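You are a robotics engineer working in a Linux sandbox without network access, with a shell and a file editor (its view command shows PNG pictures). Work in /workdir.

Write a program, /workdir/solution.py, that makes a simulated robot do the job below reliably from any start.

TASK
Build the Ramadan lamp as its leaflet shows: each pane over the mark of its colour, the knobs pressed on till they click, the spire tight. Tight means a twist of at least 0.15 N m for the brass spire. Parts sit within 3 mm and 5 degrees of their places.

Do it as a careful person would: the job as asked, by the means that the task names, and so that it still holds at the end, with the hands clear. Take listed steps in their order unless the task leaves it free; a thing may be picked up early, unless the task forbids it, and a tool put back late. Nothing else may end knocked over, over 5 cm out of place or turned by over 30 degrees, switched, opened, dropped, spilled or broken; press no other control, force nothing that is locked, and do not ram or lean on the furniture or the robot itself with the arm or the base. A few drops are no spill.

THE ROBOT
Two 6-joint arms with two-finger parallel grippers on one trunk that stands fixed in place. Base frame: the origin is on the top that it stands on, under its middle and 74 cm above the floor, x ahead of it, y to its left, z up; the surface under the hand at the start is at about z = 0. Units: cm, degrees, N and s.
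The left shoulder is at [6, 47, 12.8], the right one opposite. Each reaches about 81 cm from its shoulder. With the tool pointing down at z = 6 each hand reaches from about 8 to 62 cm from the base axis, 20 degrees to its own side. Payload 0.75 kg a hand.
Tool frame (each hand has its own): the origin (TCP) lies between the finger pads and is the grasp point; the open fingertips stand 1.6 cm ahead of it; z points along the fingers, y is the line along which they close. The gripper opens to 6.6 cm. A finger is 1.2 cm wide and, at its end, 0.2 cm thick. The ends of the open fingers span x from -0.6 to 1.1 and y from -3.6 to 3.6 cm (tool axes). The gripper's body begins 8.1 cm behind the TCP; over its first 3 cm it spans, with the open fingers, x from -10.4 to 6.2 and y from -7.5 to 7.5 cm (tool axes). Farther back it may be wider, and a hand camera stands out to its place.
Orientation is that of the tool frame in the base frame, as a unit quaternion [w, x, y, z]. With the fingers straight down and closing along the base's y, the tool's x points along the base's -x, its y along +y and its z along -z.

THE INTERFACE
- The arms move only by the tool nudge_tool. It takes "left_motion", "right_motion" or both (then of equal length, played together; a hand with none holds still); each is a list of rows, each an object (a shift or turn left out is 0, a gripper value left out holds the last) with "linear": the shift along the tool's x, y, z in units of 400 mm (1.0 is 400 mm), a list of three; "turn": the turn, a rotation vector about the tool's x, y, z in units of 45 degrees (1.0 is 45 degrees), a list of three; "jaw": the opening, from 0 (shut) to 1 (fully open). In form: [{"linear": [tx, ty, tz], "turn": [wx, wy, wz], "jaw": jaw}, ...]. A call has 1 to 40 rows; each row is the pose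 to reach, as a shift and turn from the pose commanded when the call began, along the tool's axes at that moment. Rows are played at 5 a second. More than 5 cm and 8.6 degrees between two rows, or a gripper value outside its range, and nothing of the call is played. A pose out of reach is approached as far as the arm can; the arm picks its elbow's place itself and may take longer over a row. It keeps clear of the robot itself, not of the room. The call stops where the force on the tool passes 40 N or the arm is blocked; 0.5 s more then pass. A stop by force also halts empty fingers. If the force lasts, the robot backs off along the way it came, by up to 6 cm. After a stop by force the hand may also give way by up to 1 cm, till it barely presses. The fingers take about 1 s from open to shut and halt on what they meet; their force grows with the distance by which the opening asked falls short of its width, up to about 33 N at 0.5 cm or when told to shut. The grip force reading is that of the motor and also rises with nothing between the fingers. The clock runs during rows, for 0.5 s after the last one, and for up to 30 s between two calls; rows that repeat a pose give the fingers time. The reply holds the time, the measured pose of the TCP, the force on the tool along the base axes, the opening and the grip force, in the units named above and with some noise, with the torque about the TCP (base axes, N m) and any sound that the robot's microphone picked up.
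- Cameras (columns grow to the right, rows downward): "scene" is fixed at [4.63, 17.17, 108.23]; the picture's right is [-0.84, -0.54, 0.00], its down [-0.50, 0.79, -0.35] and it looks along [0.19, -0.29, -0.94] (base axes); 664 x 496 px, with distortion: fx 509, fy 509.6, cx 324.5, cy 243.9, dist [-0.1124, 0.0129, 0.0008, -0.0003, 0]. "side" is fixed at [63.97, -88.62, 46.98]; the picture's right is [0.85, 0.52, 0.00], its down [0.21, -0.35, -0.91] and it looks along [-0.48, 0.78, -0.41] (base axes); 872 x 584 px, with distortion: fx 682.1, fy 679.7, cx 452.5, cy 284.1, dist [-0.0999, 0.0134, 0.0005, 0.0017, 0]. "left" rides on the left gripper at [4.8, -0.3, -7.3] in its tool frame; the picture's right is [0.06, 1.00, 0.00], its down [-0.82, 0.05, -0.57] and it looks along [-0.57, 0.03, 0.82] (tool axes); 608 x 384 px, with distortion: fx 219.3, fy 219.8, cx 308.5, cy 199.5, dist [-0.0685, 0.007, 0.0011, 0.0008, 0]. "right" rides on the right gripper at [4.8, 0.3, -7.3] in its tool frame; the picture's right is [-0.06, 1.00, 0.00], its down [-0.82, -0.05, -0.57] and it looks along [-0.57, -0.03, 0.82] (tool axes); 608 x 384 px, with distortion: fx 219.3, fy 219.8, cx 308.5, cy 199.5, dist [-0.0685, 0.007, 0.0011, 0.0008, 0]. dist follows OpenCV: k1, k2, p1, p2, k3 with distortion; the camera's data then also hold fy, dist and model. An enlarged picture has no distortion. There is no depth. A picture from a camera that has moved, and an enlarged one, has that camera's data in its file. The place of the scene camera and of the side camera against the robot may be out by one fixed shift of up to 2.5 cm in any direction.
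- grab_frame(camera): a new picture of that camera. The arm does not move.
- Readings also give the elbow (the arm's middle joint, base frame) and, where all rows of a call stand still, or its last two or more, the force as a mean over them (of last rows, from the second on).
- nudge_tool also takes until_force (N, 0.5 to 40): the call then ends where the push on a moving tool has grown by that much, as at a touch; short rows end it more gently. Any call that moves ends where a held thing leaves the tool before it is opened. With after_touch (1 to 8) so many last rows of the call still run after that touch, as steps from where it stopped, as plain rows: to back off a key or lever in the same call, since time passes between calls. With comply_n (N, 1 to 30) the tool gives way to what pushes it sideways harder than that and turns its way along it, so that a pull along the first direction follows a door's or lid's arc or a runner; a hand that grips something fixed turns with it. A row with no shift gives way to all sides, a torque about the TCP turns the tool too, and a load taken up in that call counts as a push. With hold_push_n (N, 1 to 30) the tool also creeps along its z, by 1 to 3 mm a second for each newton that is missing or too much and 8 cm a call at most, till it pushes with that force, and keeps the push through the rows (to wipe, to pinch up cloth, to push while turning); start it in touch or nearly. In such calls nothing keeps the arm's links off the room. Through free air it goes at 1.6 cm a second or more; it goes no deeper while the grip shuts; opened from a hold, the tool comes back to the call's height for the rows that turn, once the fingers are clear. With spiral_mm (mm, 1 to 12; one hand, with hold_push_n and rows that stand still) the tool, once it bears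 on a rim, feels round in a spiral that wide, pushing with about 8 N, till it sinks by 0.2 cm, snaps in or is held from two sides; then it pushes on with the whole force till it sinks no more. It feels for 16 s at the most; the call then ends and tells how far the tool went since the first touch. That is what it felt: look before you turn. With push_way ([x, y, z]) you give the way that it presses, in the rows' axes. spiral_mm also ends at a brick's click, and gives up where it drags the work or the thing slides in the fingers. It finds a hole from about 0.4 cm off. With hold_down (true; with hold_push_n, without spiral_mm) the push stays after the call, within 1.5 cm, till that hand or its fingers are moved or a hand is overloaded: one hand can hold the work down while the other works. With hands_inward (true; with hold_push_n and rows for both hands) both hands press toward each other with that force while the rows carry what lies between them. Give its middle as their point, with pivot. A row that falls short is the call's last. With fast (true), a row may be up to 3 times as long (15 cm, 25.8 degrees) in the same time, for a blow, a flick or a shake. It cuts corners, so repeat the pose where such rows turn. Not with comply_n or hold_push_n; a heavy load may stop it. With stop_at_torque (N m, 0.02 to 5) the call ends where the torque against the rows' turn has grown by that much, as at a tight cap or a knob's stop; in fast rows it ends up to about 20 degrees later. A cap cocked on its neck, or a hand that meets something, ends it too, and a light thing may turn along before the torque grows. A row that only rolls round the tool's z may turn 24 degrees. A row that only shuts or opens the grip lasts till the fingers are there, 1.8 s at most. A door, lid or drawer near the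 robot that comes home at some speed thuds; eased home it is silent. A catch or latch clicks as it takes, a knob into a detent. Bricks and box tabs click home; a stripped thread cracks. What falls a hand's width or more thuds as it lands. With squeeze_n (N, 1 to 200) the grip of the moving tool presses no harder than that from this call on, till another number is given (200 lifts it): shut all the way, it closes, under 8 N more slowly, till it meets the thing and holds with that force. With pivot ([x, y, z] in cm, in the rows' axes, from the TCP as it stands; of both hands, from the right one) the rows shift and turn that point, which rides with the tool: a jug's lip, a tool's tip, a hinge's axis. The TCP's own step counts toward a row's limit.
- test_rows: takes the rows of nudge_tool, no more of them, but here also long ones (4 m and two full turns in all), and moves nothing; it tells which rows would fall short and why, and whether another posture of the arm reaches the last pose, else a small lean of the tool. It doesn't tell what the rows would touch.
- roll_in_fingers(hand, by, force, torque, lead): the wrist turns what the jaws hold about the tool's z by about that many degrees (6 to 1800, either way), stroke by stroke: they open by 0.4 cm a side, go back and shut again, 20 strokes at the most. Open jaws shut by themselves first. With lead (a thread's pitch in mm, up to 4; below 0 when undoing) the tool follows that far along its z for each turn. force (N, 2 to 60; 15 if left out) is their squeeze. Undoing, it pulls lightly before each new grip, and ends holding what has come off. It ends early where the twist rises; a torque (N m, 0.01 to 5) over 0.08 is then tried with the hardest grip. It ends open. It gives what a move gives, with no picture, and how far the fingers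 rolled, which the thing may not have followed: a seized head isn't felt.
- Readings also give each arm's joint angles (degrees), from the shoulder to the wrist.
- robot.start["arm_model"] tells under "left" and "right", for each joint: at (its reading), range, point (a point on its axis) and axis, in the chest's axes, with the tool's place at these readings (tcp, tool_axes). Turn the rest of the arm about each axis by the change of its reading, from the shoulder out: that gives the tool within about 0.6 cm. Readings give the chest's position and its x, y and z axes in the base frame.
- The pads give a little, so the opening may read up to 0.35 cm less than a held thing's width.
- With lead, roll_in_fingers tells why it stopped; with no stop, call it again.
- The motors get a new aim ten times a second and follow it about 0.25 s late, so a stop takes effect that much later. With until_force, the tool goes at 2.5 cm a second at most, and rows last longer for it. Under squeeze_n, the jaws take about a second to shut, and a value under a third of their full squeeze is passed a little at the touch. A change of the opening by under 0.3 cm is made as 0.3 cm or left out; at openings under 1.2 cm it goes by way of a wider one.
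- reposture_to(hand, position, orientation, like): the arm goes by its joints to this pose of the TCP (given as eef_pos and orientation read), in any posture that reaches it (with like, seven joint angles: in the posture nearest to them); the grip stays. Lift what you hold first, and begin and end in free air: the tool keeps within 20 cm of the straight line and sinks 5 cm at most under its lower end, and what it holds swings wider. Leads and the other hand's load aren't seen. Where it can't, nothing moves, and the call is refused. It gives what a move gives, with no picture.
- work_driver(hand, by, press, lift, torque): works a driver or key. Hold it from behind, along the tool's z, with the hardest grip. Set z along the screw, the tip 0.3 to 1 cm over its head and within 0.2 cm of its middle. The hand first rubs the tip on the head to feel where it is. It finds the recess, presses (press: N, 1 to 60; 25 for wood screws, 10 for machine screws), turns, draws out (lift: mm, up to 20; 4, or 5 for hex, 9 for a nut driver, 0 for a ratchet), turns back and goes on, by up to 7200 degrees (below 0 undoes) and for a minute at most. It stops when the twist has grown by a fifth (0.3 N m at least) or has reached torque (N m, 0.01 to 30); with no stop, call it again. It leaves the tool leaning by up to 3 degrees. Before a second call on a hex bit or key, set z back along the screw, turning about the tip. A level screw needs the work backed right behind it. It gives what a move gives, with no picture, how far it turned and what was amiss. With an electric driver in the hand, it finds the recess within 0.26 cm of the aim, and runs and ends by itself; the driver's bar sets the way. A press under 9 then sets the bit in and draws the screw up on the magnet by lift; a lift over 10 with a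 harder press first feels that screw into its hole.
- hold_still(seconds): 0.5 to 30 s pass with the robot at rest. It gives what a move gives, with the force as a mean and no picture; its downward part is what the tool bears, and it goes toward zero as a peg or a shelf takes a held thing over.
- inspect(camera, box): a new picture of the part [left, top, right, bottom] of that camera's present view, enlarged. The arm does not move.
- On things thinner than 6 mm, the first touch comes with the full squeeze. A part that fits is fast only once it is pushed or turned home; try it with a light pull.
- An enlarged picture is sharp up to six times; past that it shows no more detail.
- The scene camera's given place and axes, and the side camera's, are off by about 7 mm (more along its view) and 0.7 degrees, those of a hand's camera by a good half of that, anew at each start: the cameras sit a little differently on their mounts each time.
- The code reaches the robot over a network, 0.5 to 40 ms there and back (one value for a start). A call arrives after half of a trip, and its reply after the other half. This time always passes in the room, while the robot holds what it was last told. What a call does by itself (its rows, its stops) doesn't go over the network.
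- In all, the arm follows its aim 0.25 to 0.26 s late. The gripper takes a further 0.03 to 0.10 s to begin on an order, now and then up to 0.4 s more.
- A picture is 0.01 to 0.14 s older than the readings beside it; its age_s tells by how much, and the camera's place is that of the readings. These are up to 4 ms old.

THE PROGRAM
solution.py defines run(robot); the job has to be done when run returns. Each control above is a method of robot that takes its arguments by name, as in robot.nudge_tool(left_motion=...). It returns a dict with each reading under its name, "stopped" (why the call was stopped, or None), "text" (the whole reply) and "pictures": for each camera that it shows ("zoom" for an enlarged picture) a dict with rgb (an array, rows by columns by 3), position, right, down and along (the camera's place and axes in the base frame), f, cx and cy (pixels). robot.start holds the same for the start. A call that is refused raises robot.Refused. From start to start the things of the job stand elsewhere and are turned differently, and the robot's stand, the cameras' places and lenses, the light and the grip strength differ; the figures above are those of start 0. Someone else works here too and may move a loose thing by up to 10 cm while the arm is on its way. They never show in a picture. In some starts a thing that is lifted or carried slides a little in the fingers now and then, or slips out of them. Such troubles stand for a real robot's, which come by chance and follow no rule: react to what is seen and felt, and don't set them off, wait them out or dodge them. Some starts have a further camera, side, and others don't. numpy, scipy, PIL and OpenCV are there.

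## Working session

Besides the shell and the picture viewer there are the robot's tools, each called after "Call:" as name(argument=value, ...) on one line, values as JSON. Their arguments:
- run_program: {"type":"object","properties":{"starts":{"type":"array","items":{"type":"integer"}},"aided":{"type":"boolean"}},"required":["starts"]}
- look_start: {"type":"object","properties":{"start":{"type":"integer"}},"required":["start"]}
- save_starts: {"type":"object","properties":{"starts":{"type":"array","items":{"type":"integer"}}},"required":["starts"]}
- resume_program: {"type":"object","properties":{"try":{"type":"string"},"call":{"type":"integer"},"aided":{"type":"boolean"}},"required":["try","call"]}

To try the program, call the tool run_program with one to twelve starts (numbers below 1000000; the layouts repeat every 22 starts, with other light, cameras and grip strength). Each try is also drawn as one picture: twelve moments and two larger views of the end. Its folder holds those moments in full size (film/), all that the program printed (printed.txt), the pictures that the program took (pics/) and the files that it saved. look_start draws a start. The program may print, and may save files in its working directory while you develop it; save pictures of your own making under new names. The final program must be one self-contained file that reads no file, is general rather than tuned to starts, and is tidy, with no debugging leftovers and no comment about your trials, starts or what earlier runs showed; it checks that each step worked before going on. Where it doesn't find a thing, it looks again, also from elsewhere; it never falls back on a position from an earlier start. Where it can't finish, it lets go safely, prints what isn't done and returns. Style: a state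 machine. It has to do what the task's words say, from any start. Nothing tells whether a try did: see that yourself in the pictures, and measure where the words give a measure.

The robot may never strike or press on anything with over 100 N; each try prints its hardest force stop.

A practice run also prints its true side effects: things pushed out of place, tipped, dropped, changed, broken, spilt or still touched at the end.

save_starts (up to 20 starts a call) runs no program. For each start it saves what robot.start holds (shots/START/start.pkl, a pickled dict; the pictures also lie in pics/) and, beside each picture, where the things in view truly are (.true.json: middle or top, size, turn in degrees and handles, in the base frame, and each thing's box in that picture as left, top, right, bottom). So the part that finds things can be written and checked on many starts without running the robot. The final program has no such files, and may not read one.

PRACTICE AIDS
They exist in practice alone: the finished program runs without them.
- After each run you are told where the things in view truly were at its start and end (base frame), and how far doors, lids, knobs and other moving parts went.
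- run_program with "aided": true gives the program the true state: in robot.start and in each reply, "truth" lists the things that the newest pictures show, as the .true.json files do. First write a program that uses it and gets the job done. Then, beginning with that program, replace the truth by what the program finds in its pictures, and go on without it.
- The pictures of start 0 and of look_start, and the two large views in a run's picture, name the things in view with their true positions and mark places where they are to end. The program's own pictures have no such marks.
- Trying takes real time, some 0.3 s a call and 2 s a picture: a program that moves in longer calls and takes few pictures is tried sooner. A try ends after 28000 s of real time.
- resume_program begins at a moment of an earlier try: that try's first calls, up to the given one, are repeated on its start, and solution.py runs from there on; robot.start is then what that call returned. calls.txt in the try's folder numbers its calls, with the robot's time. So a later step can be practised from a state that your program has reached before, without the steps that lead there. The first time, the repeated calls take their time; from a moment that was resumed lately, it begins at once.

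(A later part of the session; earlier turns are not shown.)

```bash
cd /workdir; ls; ls src dev tmp runs | head -120
```

```text
dev
pics
runs
shots
solution.py
src
start0
tmp
dev:
__pycache__
edge.py
fake.py
harness.py
kin.py
shapes.py
show.py
simple.py

runs:
002_start0
003_start0
003_start1
003_start2
003_start3
004_start0
005_start0
006_start0
007_start0
008_start0
009_start0
009_start1
010_start0
010_start1
011_start1
012_start1
013_start0
014_start0
015_start0
016_start1
016_start10
016_start11
016_start2
016_start3
016_start4
016_start5
016_start6
016_start7
016_start8
016_start9

src:
__pycache__
a_geometry.py
b_arm.py
c_shapes.py
d_vision.py
e_room.py
f_bench.py

tmp:
a.png
b.png
ba.py
c1.py
cal.pkl
cal.py
cal2.py
f1.py
f2.py
f3.py
fr.pkl
fr2.pkl
g1.py
g2.py
g3.py
g4.py
ls.py
mont.py
o1.py
o2.py
o3.py
o4.py
t1.py
```

```bash
cd /workdir; cat src/a_geometry.py src/b_arm.py
```

```text
"""Builds the Ramadan lamp: candle, panes, collar, knobs, dome, two beads and the spire.

Both arms are first calibrated on pictures of the lamp's frame and the table is surveyed. Then a
state machine takes one part after the other: it finds the part, plans a grip that suits both the
place where it lies and its seat (by way of the table if there is none), measures it in the fingers
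against the lamp, feeds it in and checks the result. Lengths are in cm, angles in degrees and poses
are 4 x 4 matrices.
"""
import itertools
from dataclasses import dataclass, field

import cv2
import numpy as np
from scipy.spatial.transform import Rotation

cv2.setNumThreads(1)

# ---------------------------------------------------------------------------------------- geometry

X, Y, Z = 0, 1, 2
UP = np.array([0.0, 0.0, 1.0])
COS30 = np.cos(np.pi / 6)
inv = np.linalg.inv


def norm(v):
    return np.linalg.norm(v, axis=-1)


def unit(v):
    return v / (norm(v)[..., None] + 1e-12)


def wrap(angle, period=360):
    return (angle + period / 2) % period - period / 2


def turn(axis, angle):
    """Rotations about a coordinate axis; angle may be an array."""
    a = np.radians(np.asarray(angle, float))
    i, j = (axis + 1) % 3, (axis + 2) % 3
    pose = np.zeros(a.shape + (4, 4))
    pose[..., axis, axis] = pose[..., 3, 3] = 1
    pose[..., i, i] = pose[..., j, j] = np.cos(a)
    pose[..., j, i] = np.sin(a)
    pose[..., i, j] = -np.sin(a)
    return pose


def shift(x=0.0, y=0.0, z=0.0):
    xyz = np.stack(np.broadcast_arrays(x, y, z), -1)
    pose = np.tile(np.eye(4), xyz.shape[:-1] + (1, 1))
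    pose[..., :3, 3] = xyz
    return pose


def motion(six):
    """Poses from shifts and rotation vectors."""
    six = np.asarray(six, float)
    pose = shift(*np.moveaxis(six[..., :3], -1, 0))
    matrices = Rotation.from_rotvec(six[..., 3:].reshape(-1, 3), degrees=True).as_matrix()
    pose[..., :3, :3] = matrices.reshape(six.shape[:-1] + (3, 3))
    return pose


def six_of(pose):
    """The inverse of motion."""
    vectors = Rotation.from_matrix(pose[..., :3, :3].reshape(-1, 3, 3)).as_rotvec(degrees=True)
    return np.concatenate([pose[..., :3, 3], vectors.reshape(pose.shape[:-2] + (3,))], -1)


def carry(pose, points):
    """Points, given in the axes of one or many poses, in the axes that those are given in."""
    points = np.asarray(points, float)
    if points.ndim == 1:
        return pose[..., :3, :3] @ points + pose[..., :3, 3]
    return points @ np.swapaxes(pose[..., :3, :3], -1, -2) + pose[..., None, :3, 3]


def between(first, last, shares):
    """Poses on the straight way from one pose to another."""
    return first @ motion(np.multiply.outer(shares, six_of(inv(first) @ last)))


def heading(v):
    return np.degrees(np.arctan2(v[..., 1], v[..., 0]))


def lean(pose):
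    """Angle between a pose's z axis and the vertical."""
    return np.degrees(np.arccos(np.clip(pose[..., 2, 2], -1, 1)))


def grid(*axes):
    """All combinations of the given values, one array for each axis."""
    return [a.ravel() for a in np.meshgrid(*axes, indexing="ij")]


def least_squares(residuals, size, rounds=6):
    """Gauss-Newton from zero; residuals takes and gives one row for each trial."""
    x = np.zeros(size)
    trials = np.vstack([np.zeros(size), 1e-3 * np.eye(size)])
    for _ in range(rounds):
        r = residuals(x + trials)
        x = x - np.linalg.lstsq((r[1:] - r[0]).T / 1e-3, r[0], rcond=None)[0]
    return x


class Setback(Exception):
    """A step has not worked."""
from a_geometry import *

# -------------------------------------------------------------------------------------------- arms

ELBOW, FOREARM, HAND = (5.955, 0.0, 30.0), 30.0, 20.0
LOWEST = np.array([-170, -98, 32, -165, 14, -168])  # keeps off the stops and the singular postures
HIGHEST = np.array([170, 66, 172, 165, 121, 168])
PLAY = np.array([0.1, 0.55, 0.4, 0.1, 0.18, 0.1])  # how far friction lets each joint trail its aim
JAW = 6.6


def links(q):
    """Poses of the elbow, the wrist and the tool against the shoulder."""
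    q = np.moveaxis(np.asarray(q, float), -1, 0)
    elbow = turn(Z, q[0]) @ turn(Y, q[1]) @ shift(*ELBOW) @ turn(Y, q[2])
    wrist = elbow @ shift(z=FOREARM) @ turn(Z, q[3]) @ turn(Y, q[4])
    return elbow, wrist, wrist @ turn(Z, q[5]) @ shift(z=HAND)


def joints_for(tool):
    """Joint angles for tool poses against the shoulder; NaN where they are out of reach."""
    wrist = tool[..., :3, 3] - HAND * tool[..., :3, 2]
    upper, offset = np.hypot(ELBOW[0], ELBOW[2]), np.arctan2(ELBOW[0], ELBOW[2])
    with np.errstate(invalid="ignore"):
        bend = np.arccos((norm(wrist) ** 2 - upper ** 2 - FOREARM ** 2) / (2 * upper * FOREARM))
    q1 = heading(wrist)
    q2 = np.degrees(np.arctan2(norm(wrist[..., :2]), wrist[..., 2]) - offset
                    - np.arctan2(FOREARM * np.sin(bend), upper + FOREARM * np.cos(bend)))
    q3 = np.degrees(bend + offset)
    rest = turn(Y, -q2 - q3) @ turn(Z, -q1) @ tool
    q6 = np.degrees(np.arctan2(rest[..., 2, 1], -rest[..., 2, 0]))
    return np.stack([q1, q2, q3, heading(rest[..., :3, 2]), lean(rest), q6], -1)


def allowed(q):
    return np.all((q >= LOWEST) & (q <= HIGHEST), -1)


def weight_on_joints(q):
    """The pattern of gravity's torque on each joint."""
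    elbow, wrist, tool = links(q)
    pull = np.cross(tool[..., :3, 2], -UP)
    fore = np.sin(np.radians(q[..., 1] + q[..., 2]))
    pitch = np.sum(pull * elbow[..., :3, 1], -1)
    return np.stack([0 * fore, np.sin(np.radians(q[..., 1] + 11)) + 0.6 * fore + 0.2 * pitch,
                     fore + 0.4 * pitch, np.sum(pull * elbow[..., :3, 2], -1),
                     np.sum(pull * wrist[..., :3, 1], -1),
                     np.sum(np.cross(tool[..., :3, 0], -UP) * tool[..., :3, 2], -1)], -1)


def camera_pose(picture):
    axes = np.transpose([picture["right"], picture["down"], picture["along"]])
    pose = shift(*picture["position"])
    pose[:3, :3] = Rotation.from_matrix(axes).as_matrix()
    return pose


class Arm:
    """One arm: where it truly is, and how to get it to a pose in spite of sag and friction."""

    def __init__(self, robot, side):
        self.robot, self.side = robot, side
        model = robot.start["arm_model"][side]
        self.shoulder = shift(*np.add(model["point"][1], np.round(robot.start["chest position"], 1)))
        self.signs = np.ones(6)
        self.signs[[0, 3, 5]] = np.sign(model["axis"][0][2])
        self.errors = np.zeros((4, 6))  # of the shoulder, joint zeros, joint sag and camera mount
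        self.read(robot.start)
        self.aim, self.way = self.q.copy(), np.zeros(6)
        self.lens = {key: robot.start["pictures"][side][key] for key in ("f", "cx", "cy")}
        self.lens["size"] = robot.start["pictures"][side]["rgb"].shape[1::-1]
        self.mount = inv(self.as_read(self.q)) @ camera_pose(robot.start["pictures"][side])
        self.held = None  # the part in the fingers
        self.grip = None  # its pose in the tool's axes

    def read(self, reply):
        """Takes in a reply; the rounded joint angles are refined by the tool's pose."""
        def value(name):
            return np.array(reply[f"{self.side}_{name}"], float)
        pose = shift(*value("eef_pos"))
        pose[:3, :3] = Rotation.from_quat(np.roll(value("orientation"), -1)).as_matrix()
        rough = np.delete(value("joint angles"), 2) * self.signs
        spread = np.repeat([0.008, 0.04], 3)
        self.q = rough + least_squares(
            lambda d: np.hstack([d / 0.03, six_of(inv(pose) @ self.as_read(rough + d)) / spread]), 6, 1)
        self.width, self.force = float(value("gripper_width")), value("wrist_force")
        self.reply = reply

    def as_read(self, q):
        return self.shoulder @ links(q)[2]

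    def links(self, q, errors=None):
        """True poses of the elbow, the wrist and the tool at these joint readings."""
        base, zeros, sag, _ = np.moveaxis(self.errors if errors is None else errors, -2, 0)
        return [self.shoulder @ motion(base) @ link for link in links(q + zeros + sag * weight_on_joints(q))]

    @property
    def tool(self):
        return self.links(self.q)[2]

    @property
    def eye(self):
        """True pose of the camera in the tool's axes."""
        return self.mount @ motion(self.errors[3])

    def solve(self, tool):
        """Joint readings at which the tool truly has these poses."""
        base, zeros, sag, _ = self.errors
        q = joints_for(inv(self.shoulder @ motion(base)) @ tool) - zeros
        return q - sag * weight_on_joints(q - sag * weight_on_joints(q))

    def play(self, aims, opening=None, **options):
        """Sends joint aims as rows of tool poses."""
        for first in range(0, len(aims), 40):
            batch = np.array(aims[first:first + 40])
            steps = six_of(inv(self.as_read(self.aim)) @ self.as_read(batch))
            rows = [{"linear": (s[:3] / 40).tolist(), "turn": (s[3:] / 45).tolist()} for s in steps]
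            if opening is not None:
                rows[0]["jaw"] = float(np.clip(opening / JAW, 0, 1))
            self.read(self.robot.nudge_tool(**{f"{self.side}_motion": rows}, **options))
            self.aim = batch[-1]
            if self.reply["stopped"] or "out of reach" in self.reply["text"]:
                self.aim, self.way = self.q.copy(), np.zeros(6)
                raise Setback(f"the {self.side} arm was stopped: {self.reply['stopped'] or 'out of reach'}")

    def follow(self, route, stride=3.5, opening=None):
        """Goes through joint readings; the aim leads each joint by its friction."""
        route = np.vstack([self.q, route])
        centre = self.aim - self.q - PLAY * self.way
        aims = [self.aim]
        for here, there in zip(route, route[1:]):
            self.way = np.where(abs(there - here) > 0.06, np.sign(there - here), self.way)
            aims += list(np.linspace(aims[-1], there + centre + PLAY * self.way, 21)[1:])
        poses = self.as_read(np.array(aims))
        steps = six_of(inv(poses[:-1]) @ poses[1:])
        effort = np.cumsum([0, *np.maximum(norm(steps[:, :3]) / stride, norm(steps[:, 3:]) / 7) + 1e-9])
        count = int(effort[-1]) + 1
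        marks = np.linspace(0, effort[-1], count + 1)[1:]
        if count > 2:
            marks = np.sort([*marks, 0.3 * marks[0], marks[-1] - 0.3 * marks[0]])
        self.play(np.transpose([np.interp(marks, effort, a) for a in np.transpose(aims)]), opening)

    def step_to(self, tool, stride=2.0):
        """Goes straight to a true pose, once."""
        start = self.tool
        count = int(norm(tool[:3, 3] - start[:3, 3]) / 2) + 1
        route = self.solve(between(start, tool, np.linspace(0, 1, count + 1)[1:]))
        if not np.isfinite(route).all() or abs(route - self.q).max() > 90:
            raise Setback(f"the {self.side} arm cannot reach on a straight way")
        self.follow(route, stride)

    def miss(self, tool, point=(0, 0, 0)):
        """By how much a point of the tool is off the place that it has at that pose."""
        return carry(self.tool, point) - carry(tool, point)

    def settle(self, tool, within=0.1, point=(0, 0, 0), tries=6):
        for _ in range(tries):
            if norm(self.miss(tool, point)) < within:
                break
            self.step_to(tool)

    def set_jaw(self, opening, **options):
        self.play([self.aim] * 2, opening, **options)
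```

```bash
cd /workdir; cat src/c_shapes.py src/d_vision.py
```

```text
from b_arm import *

# ------------------------------------------------------------------------------------------ shapes


class Shape:
    """A body made of flat faces."""

    def __init__(self, *lofts):
        """Each loft is a stack of rings of corners, bottom first and counterclockwise."""
        corners, faces = [], []
        for rings in lofts:
            rings = np.asarray(rings, float)
            index = len(corners) + np.arange(rings[..., 0].size).reshape(rings.shape[:2])
            ahead = np.roll(index, -1, 1)
            faces += list(np.stack([index[:-1], ahead[:-1], ahead[1:], index[1:]], -1).reshape(-1, 4))
            if not np.allclose(rings[0], rings[-1]):
                faces += [index[0, ::-1], index[-1]]
            corners += list(rings.reshape(-1, 3))
        self.corners = np.array(corners)
        self.middle = (self.corners.min(0) + self.corners.max(0)) / 2
        self.radius = norm(self.corners - self.middle).max()
        self.normals = unit(np.array([np.cross(self.corners[f], self.corners[np.roll(f, -1)]).sum(0) for f in faces]))
        sides = {}
        for number, face in enumerate(faces):
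            for pair in zip(face, np.roll(face, -1)):
                sides.setdefault(tuple(sorted(pair)), []).append(number)
        self.edges = np.array(list(sides))
        self.beside = self.normals[[(s[0], s[-1]) for s in sides.values()]]  # of the faces at each edge
        self.creased = np.sum(self.beside[:, 0] * self.beside[:, 1], -1) < 0.9
        self.triangles = np.array([(f[0], a, b) for f in faces for a, b in zip(f[1:], f[2:])])
        self.skins = {}

    def skin(self, spacing):
        """Points all over the surface."""
        if spacing not in self.skins:
            points = []
            for a, b, c in self.corners[self.triangles]:
                u, v = grid(*[np.linspace(0, 1, int(2 * max(norm(side), norm(c - a)) / spacing) + 2) if long else
                              np.linspace(0, 1, int(2 * norm(side) / spacing) + 2)
                              for side, long in ((b - a, True), (c - b, False))])
                points.append(a + np.outer(u, b - a) + np.outer(u * v, c - b))
            points = np.vstack([self.corners] + points)
            self.skins[spacing] = points[np.unique(np.round(points / spacing), axis=0, return_index=True)[1]]
        return self.skins[spacing]

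    def hides(self, pose, points):
        """Which points lie behind the shape; pose and points are in a camera's axes."""
        middle, hidden = carry(pose, self.middle), np.zeros(len(points), bool)
        near = (norm(np.cross(unit(points), middle)) < self.radius) & (norm(points) > norm(middle) - self.radius)
        if near.any():
            triangles = carry(pose, self.corners)[self.triangles]
            triangles = triangles[np.linalg.det(triangles) < -1e-6]
            weights = inv(triangles.transpose(0, 2, 1)).astype(np.float32) @ points[near].T.astype(np.float32)
            hidden[near] = np.any((weights.min(1) >= 0) & (weights.sum(1) > 1 + 0.04 / norm(points[near])), 0)
        return hidden


def lathe(profile, sides=24, pose=np.eye(4)):
    angles = np.arange(sides) * 2 * np.pi / sides
    return carry(pose, [np.stack([r * np.cos(angles), r * np.sin(angles), np.full(sides, z)], 1) for r, z in profile])


def hexagon(profile):
    """A six-sided loft from distances to the flats; a corner lies on the x axis."""
    return lathe([(flat / COS30, z) for flat, z in profile], 6)


def slabs(*levels):
    """A four-sided loft from (x0, x1, y0, y1, z)."""
    return np.array([[(x0, y0, z), (x1, y0, z), (x1, y1, z), (x0, y1, z)] for x0, x1, y0, y1, z in levels], float)


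def box(x0, x1, y0, y1, z0, z1):
    return slabs((x0, x1, y0, y1, z0), (x0, x1, y0, y1, z1))


DECK, POST_TOP, PIN_TOP, PIN_CIRCLE, PANE_PLANE = 3.6, 12.7, 14.6, 6.466, 5.6


def frame_shape():
    lofts = [hexagon([(7.4, 0), (7.4, 0.6), (4.465, 2.2)]), hexagon([(6.7, 2.6), (6.7, DECK)]),
             lathe([(2, DECK), (2, 4.86), (1.55, 4.86), (1.55, DECK), (2, DECK)])]
    for corner in turn(Z, np.arange(0, 360, 60)):
        lofts.append(lathe([(0.25, POST_TOP), (0.25, PIN_TOP - 0.115), (0.135, PIN_TOP)], 12, corner @ shift(PIN_CIRCLE)))
        lofts.append(carry(corner @ turn(Z, 30), box(5.8, 6.05, -2.3, 2.3, DECK, 4.2)))
        for wall, rim in (((5.8, 6.1), (5.95, 6.1)), ((5.1, 5.4), (5.1, 5.25))):
            for side in (1, -1):
                rings = [[(inner, -2.3, z), (inner, -inner / 3 ** 0.5, z), (outer, -outer / 3 ** 0.5, z), (outer, -2.3, z)]
                         for (inner, outer), z in ((wall, DECK), (wall, POST_TOP - 0.42), (rim, POST_TOP))]
                lofts.append(carry(corner @ turn(Z, 30 * side), np.multiply(rings, (1, side, 1))[:, ::side]))
    return Shape(*lofts)


def bored(profile, bore, chamfer, depth):
    """A turned part with a chamfered hole in its underside."""
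    inside = [(bore, depth), (bore, chamfer - bore), (chamfer, 0)]
    return Shape(lathe(inside[2:] + profile + inside))


FRAME = frame_shape()
CANDLE = Shape(lathe([(1.3, 0), (1.5, 0.2), (1.5, 6.8), (1.3, 7), (0.2, 7), (0.4, 7.55), (0.1, 8.6)]))
PANE = Shape(box(-2.7, 2.7, -0.15, 0.15, 0, 9))
COLLAR = Shape(hexagon([(4.4, 0), (6.9, 0), (6.9, 1), (4.4, 1), (4.4, 0)]))
KNOB = bored([(0.65, 0), (0.65, 1.42), (0.1, 2.4), (0.01, 2.4)], 0.28, 0.37, 1.0)
DOME = Shape(hexagon([(4.1, 0), (4.3, 0.7)]), hexagon([(4.8, 0.7), (4.5, 2.4), (3.5, 3.8), (1.1, 5.6)]),
             lathe([(1.1, 5.6), (1.1, 7.2)]), lathe([(0.3, 7.2), (0.3, 11.6), (0.2, 11.7)], 12))
BLUE_BEAD = bored([(1, 0), (1.5, 0.6), (1.5, 1.6), (1, 2.2), (0.45, 2.2)], 0.33, 0.45, 2.08)
WHITE_BEAD = bored([(0.73, 0), (1.1, 0.46), (1.1, 1.14), (0.73, 1.6), (0.45, 1.6)], 0.33, 0.45, 1.48)
SPIRE = bored([(0.9, 0), (1.25, 0.24), (1.25, 1.24), (0.49, 1.83), (0.1, 4.02), (0.01, 4.02)], 0.3, 0.42, 1.0)

PAD = np.array([0.33, 0.0, 1.55])  # the middle of the fingertips in the tool's axes
FINGER = slabs((-1.9, 1.9, 0.8, 2.75, -7.4), (-2.7, 3.0, 0.65, 2.85, -5.0), (-2.15, 2.2, 0.45, 2.5, -3.3),
               (-0.15, 0.83, 0, 0.2, PAD[2]))
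FINGERS = {1: Shape(FINGER), -1: Shape((FINGER * (1, -1, 1))[:, ::-1])}
PALM = Shape(box(-2, 2, -7.5, 7.5, -10, -7.4), box(-3, 3, -7.5, 7.5, -10, -9), box(-3.8, 3, -3, 3, -20, -9),
             box(-10.6, -3.8, -2.3, 2.3, -13.5, -8.6), box(2, 6.3, -0.8, 0.8, -9.4, -7.2))


def fingers(width):
    """The two fingers as (shape, pose in the tool's axes)."""
    return [(shape, shift(y=side * width / 2)) for side, shape in FINGERS.items()]
from c_shapes import *

# ------------------------------------------------------------------------------------------ vision


def ramp(value, low, high):
    return np.clip((value - low) / (high - low), 0, 1)


def tint(rgb, colour):
    """How much each pixel looks like one of the lamp's colours, from 0 to 1."""
    r, g, b = np.moveaxis(np.log(rgb + 6), -1, 0)
    if colour == "brass":
        return ramp(r - b, 0.3, 0.7) * ramp(r - g, 0.75, 0.55) * ramp(r - g, -0.15, 0)
    raise KeyError(colour)


def sample(image, pixels):
    flat = pixels.reshape(-1, pixels.shape[-2], 2).astype(np.float32)
    values = cv2.remap(image, flat, None, cv2.INTER_LINEAR, borderMode=cv2.BORDER_REPLICATE)
    return values.reshape(pixels.shape[:-1] + image.shape[2:])


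class View:
    """An undistorted picture of a hand camera."""

    def __init__(self, arm, picture):
        self.arm, self.rgb = arm, picture["rgb"]
        self.focal, self.centre = picture["f"], np.array([picture["cx"], picture["cy"]])
        self.size = np.array(self.rgb.shape[1::-1])
        self.q = joints_for(inv(arm.shoulder) @ camera_pose(picture) @ inv(arm.mount))
        self.width = arm.width
        self.place()

    def place(self):
        """Puts the camera, and the fingers in front of it, where the calibration has them."""
        tool = self.arm.links(self.q)[2]
        self.pose = tool @ self.arm.eye
        self.blockers = [(shape, tool @ pose) for shape, pose in fingers(self.width)]

    def pixels(self, points):
        local = carry(inv(self.pose), points)
        return local[..., :2] / np.maximum(local[..., 2:], 0.1) * self.focal + self.centre

    def inside(self, pixels, border=3):
        return np.all((pixels >= border) & (pixels < self.size - 1 - border), -1)

    def scale(self, point):
        """Pixels to the cm at a point."""
        return self.focal / max(carry(inv(self.pose), point)[2], 1)

    def hidden(self, points, bodies):
        local, hidden = carry(inv(self.pose), points), np.zeros(len(points), bool)
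        for shape, pose in bodies:
            hidden[~hidden] = shape.hides(inv(self.pose) @ pose, local[~hidden])
        return hidden

    def smooth(self, sigma=0.8):
        return cv2.GaussianBlur(self.rgb.astype(np.float32), (0, 0), sigma)

    def edges(self, shape, pose, others, spacing, outline_only=False):
        """Points on the visible edges (in the shape's axes) and the edges' normals in the picture."""
        ends = shape.corners[shape.edges]
        facing = np.einsum("eki,ei->ek", shape.beside, carry(inv(pose), self.pose[:3, 3]) - ends[:, 0]) > 0
        chosen = facing[:, 0] != facing[:, 1]
        if not outline_only:
            chosen |= shape.creased & facing.all(1)
        ends, outward = ends[chosen], shape.beside[chosen].sum(1)
        lengths = np.minimum(norm(np.diff(self.pixels(carry(pose, ends)), axis=1)[:, 0]), 2000)
        total = np.cumsum(lengths)
        marks = np.arange(spacing / 2, total[-1], spacing)
        edge = np.searchsorted(total, marks)
        along = ends[edge, 1] - ends[edge, 0]
        points = ends[edge, 1] - along * ((total[edge] - marks) / lengths[edge])[:, None]
        world = carry(pose, points)
        pixels = self.pixels(world)
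        normals = unit(self.pixels(carry(pose, points + 0.001 * along)) - pixels)[:, ::-1] * (1, -1)
        normals *= np.sign(np.sum(normals * (self.pixels(carry(pose, points + 0.01 * outward[edge])) - pixels), 1))[:, None]
        keep = self.inside(pixels)
        keep[keep] = ~self.hidden(world[keep], self.blockers + list(others) + [(shape, pose)])
        if outline_only:
            beyond = np.c_[(pixels + 2 * normals - self.centre) / self.focal, np.ones(len(pixels))] * 500
            keep[keep] = ~shape.hides(inv(self.pose) @ pose, beyond[keep])
        return points[keep], normals[keep]

    def nearest_edges(self, pixels, normals, reach):
        """How far along each normal the likeliest change of colour lies, and whether there is one."""
        pitch = max(0.5, reach / 12)
        offsets, image = np.arange(-14, 15) * pitch, self.smooth(max(0.8, 0.7 * pitch))
        line = pixels[:, None] + normals[:, None] * offsets[:, None]
        across = (normals[:, ::-1] * (1, -1))[:, None] * 1.5 * max(pitch, 1)
        profile = sum(sample(image, line + side * across) for side in (-1, 0, 1)) / 3
        slope = norm(profile[:, 2:] - profile[:, :-2]) / (2 * pitch)
        peaks = (slope[:, 1:-1] >= slope[:, 2:]) & (slope[:, 1:-1] > slope[:, :-2])
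        merit = np.sqrt(slope[:, 1:-1]) * peaks * np.exp(-0.5 * (offsets[2:-2] / (0.6 * reach)) ** 2)
        best = merit.argmax(1)
        left, top, right = (slope[np.arange(len(best)), best + k] for k in range(3))
        finer = np.clip(0.5 * (left - right) / np.minimum(left - 2 * top + right, -1e-6), -0.5, 0.5)
        return offsets[best + 2] + pitch * finer, ramp(top * max(pitch, 1), 1.0, 5.0) * peaks.any(1)


def match_outline(shape, colour, pose, views, spread, axes, others=(), blurs=(0.8, 0.4, 0.2, 0.1)):
    """Searches at random for the pose at which the outline best parts the colour from the rest.

    spread holds the doubts in shift and turn along the given axes. Gives the pose and the mean contrast.
    """
    chance, tints = np.random.default_rng(0), [tint(view.smooth(), colour) for view in views]
    for blur in np.repeat(blurs, 2):
        steps = chance.normal(size=(300, 6)) * spread * blur / blurs[0] * np.linspace(0, 1, 300)[:, None]
        moves = axes @ motion(steps) @ inv(axes)
        score, count = np.zeros(len(steps)), 0
        for view, image in zip(views, tints):
            scale = view.scale(carry(pose, shape.middle))
            points, normals = view.edges(shape, pose, others, max(2.0, shape.radius * scale / 20), True)
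            if len(points):
                reach = max(1.0, blur * scale)
                image = cv2.blur(image, (2 * int(reach) + 1,) * 2)
                pixels = view.pixels(carry(moves @ pose, points))
                contrast = sample(image, pixels - normals * reach) - sample(image, pixels + normals * reach)
                score += np.sum(contrast * view.inside(pixels, 0), 1)
                count += len(points)
        pose, axes = moves[score.argmax()] @ pose, moves[score.argmax()] @ axes
    return pose, score.max() / (count + 5)


def match_edges(shape, pose, views, spread, axes, others=(), reaches=(0.3, 0.2, 0.12, 0.08, 0.06)):
    """Draws the shape's edges onto those in the pictures; gives the pose and the share that agrees."""
    start, x, agreeing = pose, np.zeros(6), 0.0
    for reach in reaches:
        trials = axes @ motion(x + np.vstack([np.zeros(6), 1e-3 * np.eye(6)])) @ inv(axes) @ start
        found = []
        for view in views:
            scale = view.scale(carry(trials[0], shape.middle))
            points, normals = view.edges(shape, trials[0], others, max(2.0, shape.radius * scale / 30))
            if len(points):
                pixels = view.pixels(carry(trials, points))
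                offsets, strength = view.nearest_edges(pixels[0], normals, max(2.0, reach * scale))
                slopes = np.sum((pixels[1:] - pixels[0]) * normals, -1).T / 1e-3
                found.append(np.c_[slopes / scale, offsets / scale, strength, np.full(len(points), max(0.015, 0.6 / scale))])
        if not found:
            break
        slopes, (offsets, strength, noise) = np.vstack(found)[:, :6], np.vstack(found)[:, 6:].T
        step = np.zeros(6)
        for tolerance in (0.6, 0.3, 0.2, 0.15):
            misfit = (offsets - slopes @ step) / np.maximum(tolerance * reach, noise)
            weights = strength / (1 + misfit ** 2) ** 2 / noise ** 2 / max(1, len(offsets) / 60)
            step = np.linalg.solve(slopes.T * weights @ slopes + np.diag(1 / np.square(spread)),
                                   slopes.T * weights @ offsets - x / np.square(spread))
        x = x + step
        agreeing = np.sum(strength * (abs(offsets - slopes @ step) < 2 * noise)) / (len(offsets) + 5)
    return axes @ motion(x) @ inv(axes) @ start, agreeing


def photograph(arm, point=None, radius=0.0):
    """A picture by the arm's camera: all of its view, or enlarged round a point."""
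    size = np.array(arm.lens["size"], float)
    middle, half = size / 2, size / 2
    if point is not None:
        local = carry(inv(arm.tool @ arm.eye), point)
        half = half * np.clip(arm.lens["f"] * radius / local[2] / half[1], 1 / 6, 1)
        middle = np.clip(local[:2] / local[2] * arm.lens["f"] + (arm.lens["cx"], arm.lens["cy"]), half, size - half)
    reply = arm.robot.inspect(camera=arm.side, box=[*(middle - half).tolist(), *(middle + half).tolist()])
    return View(arm, reply["pictures"]["zoom"])
```

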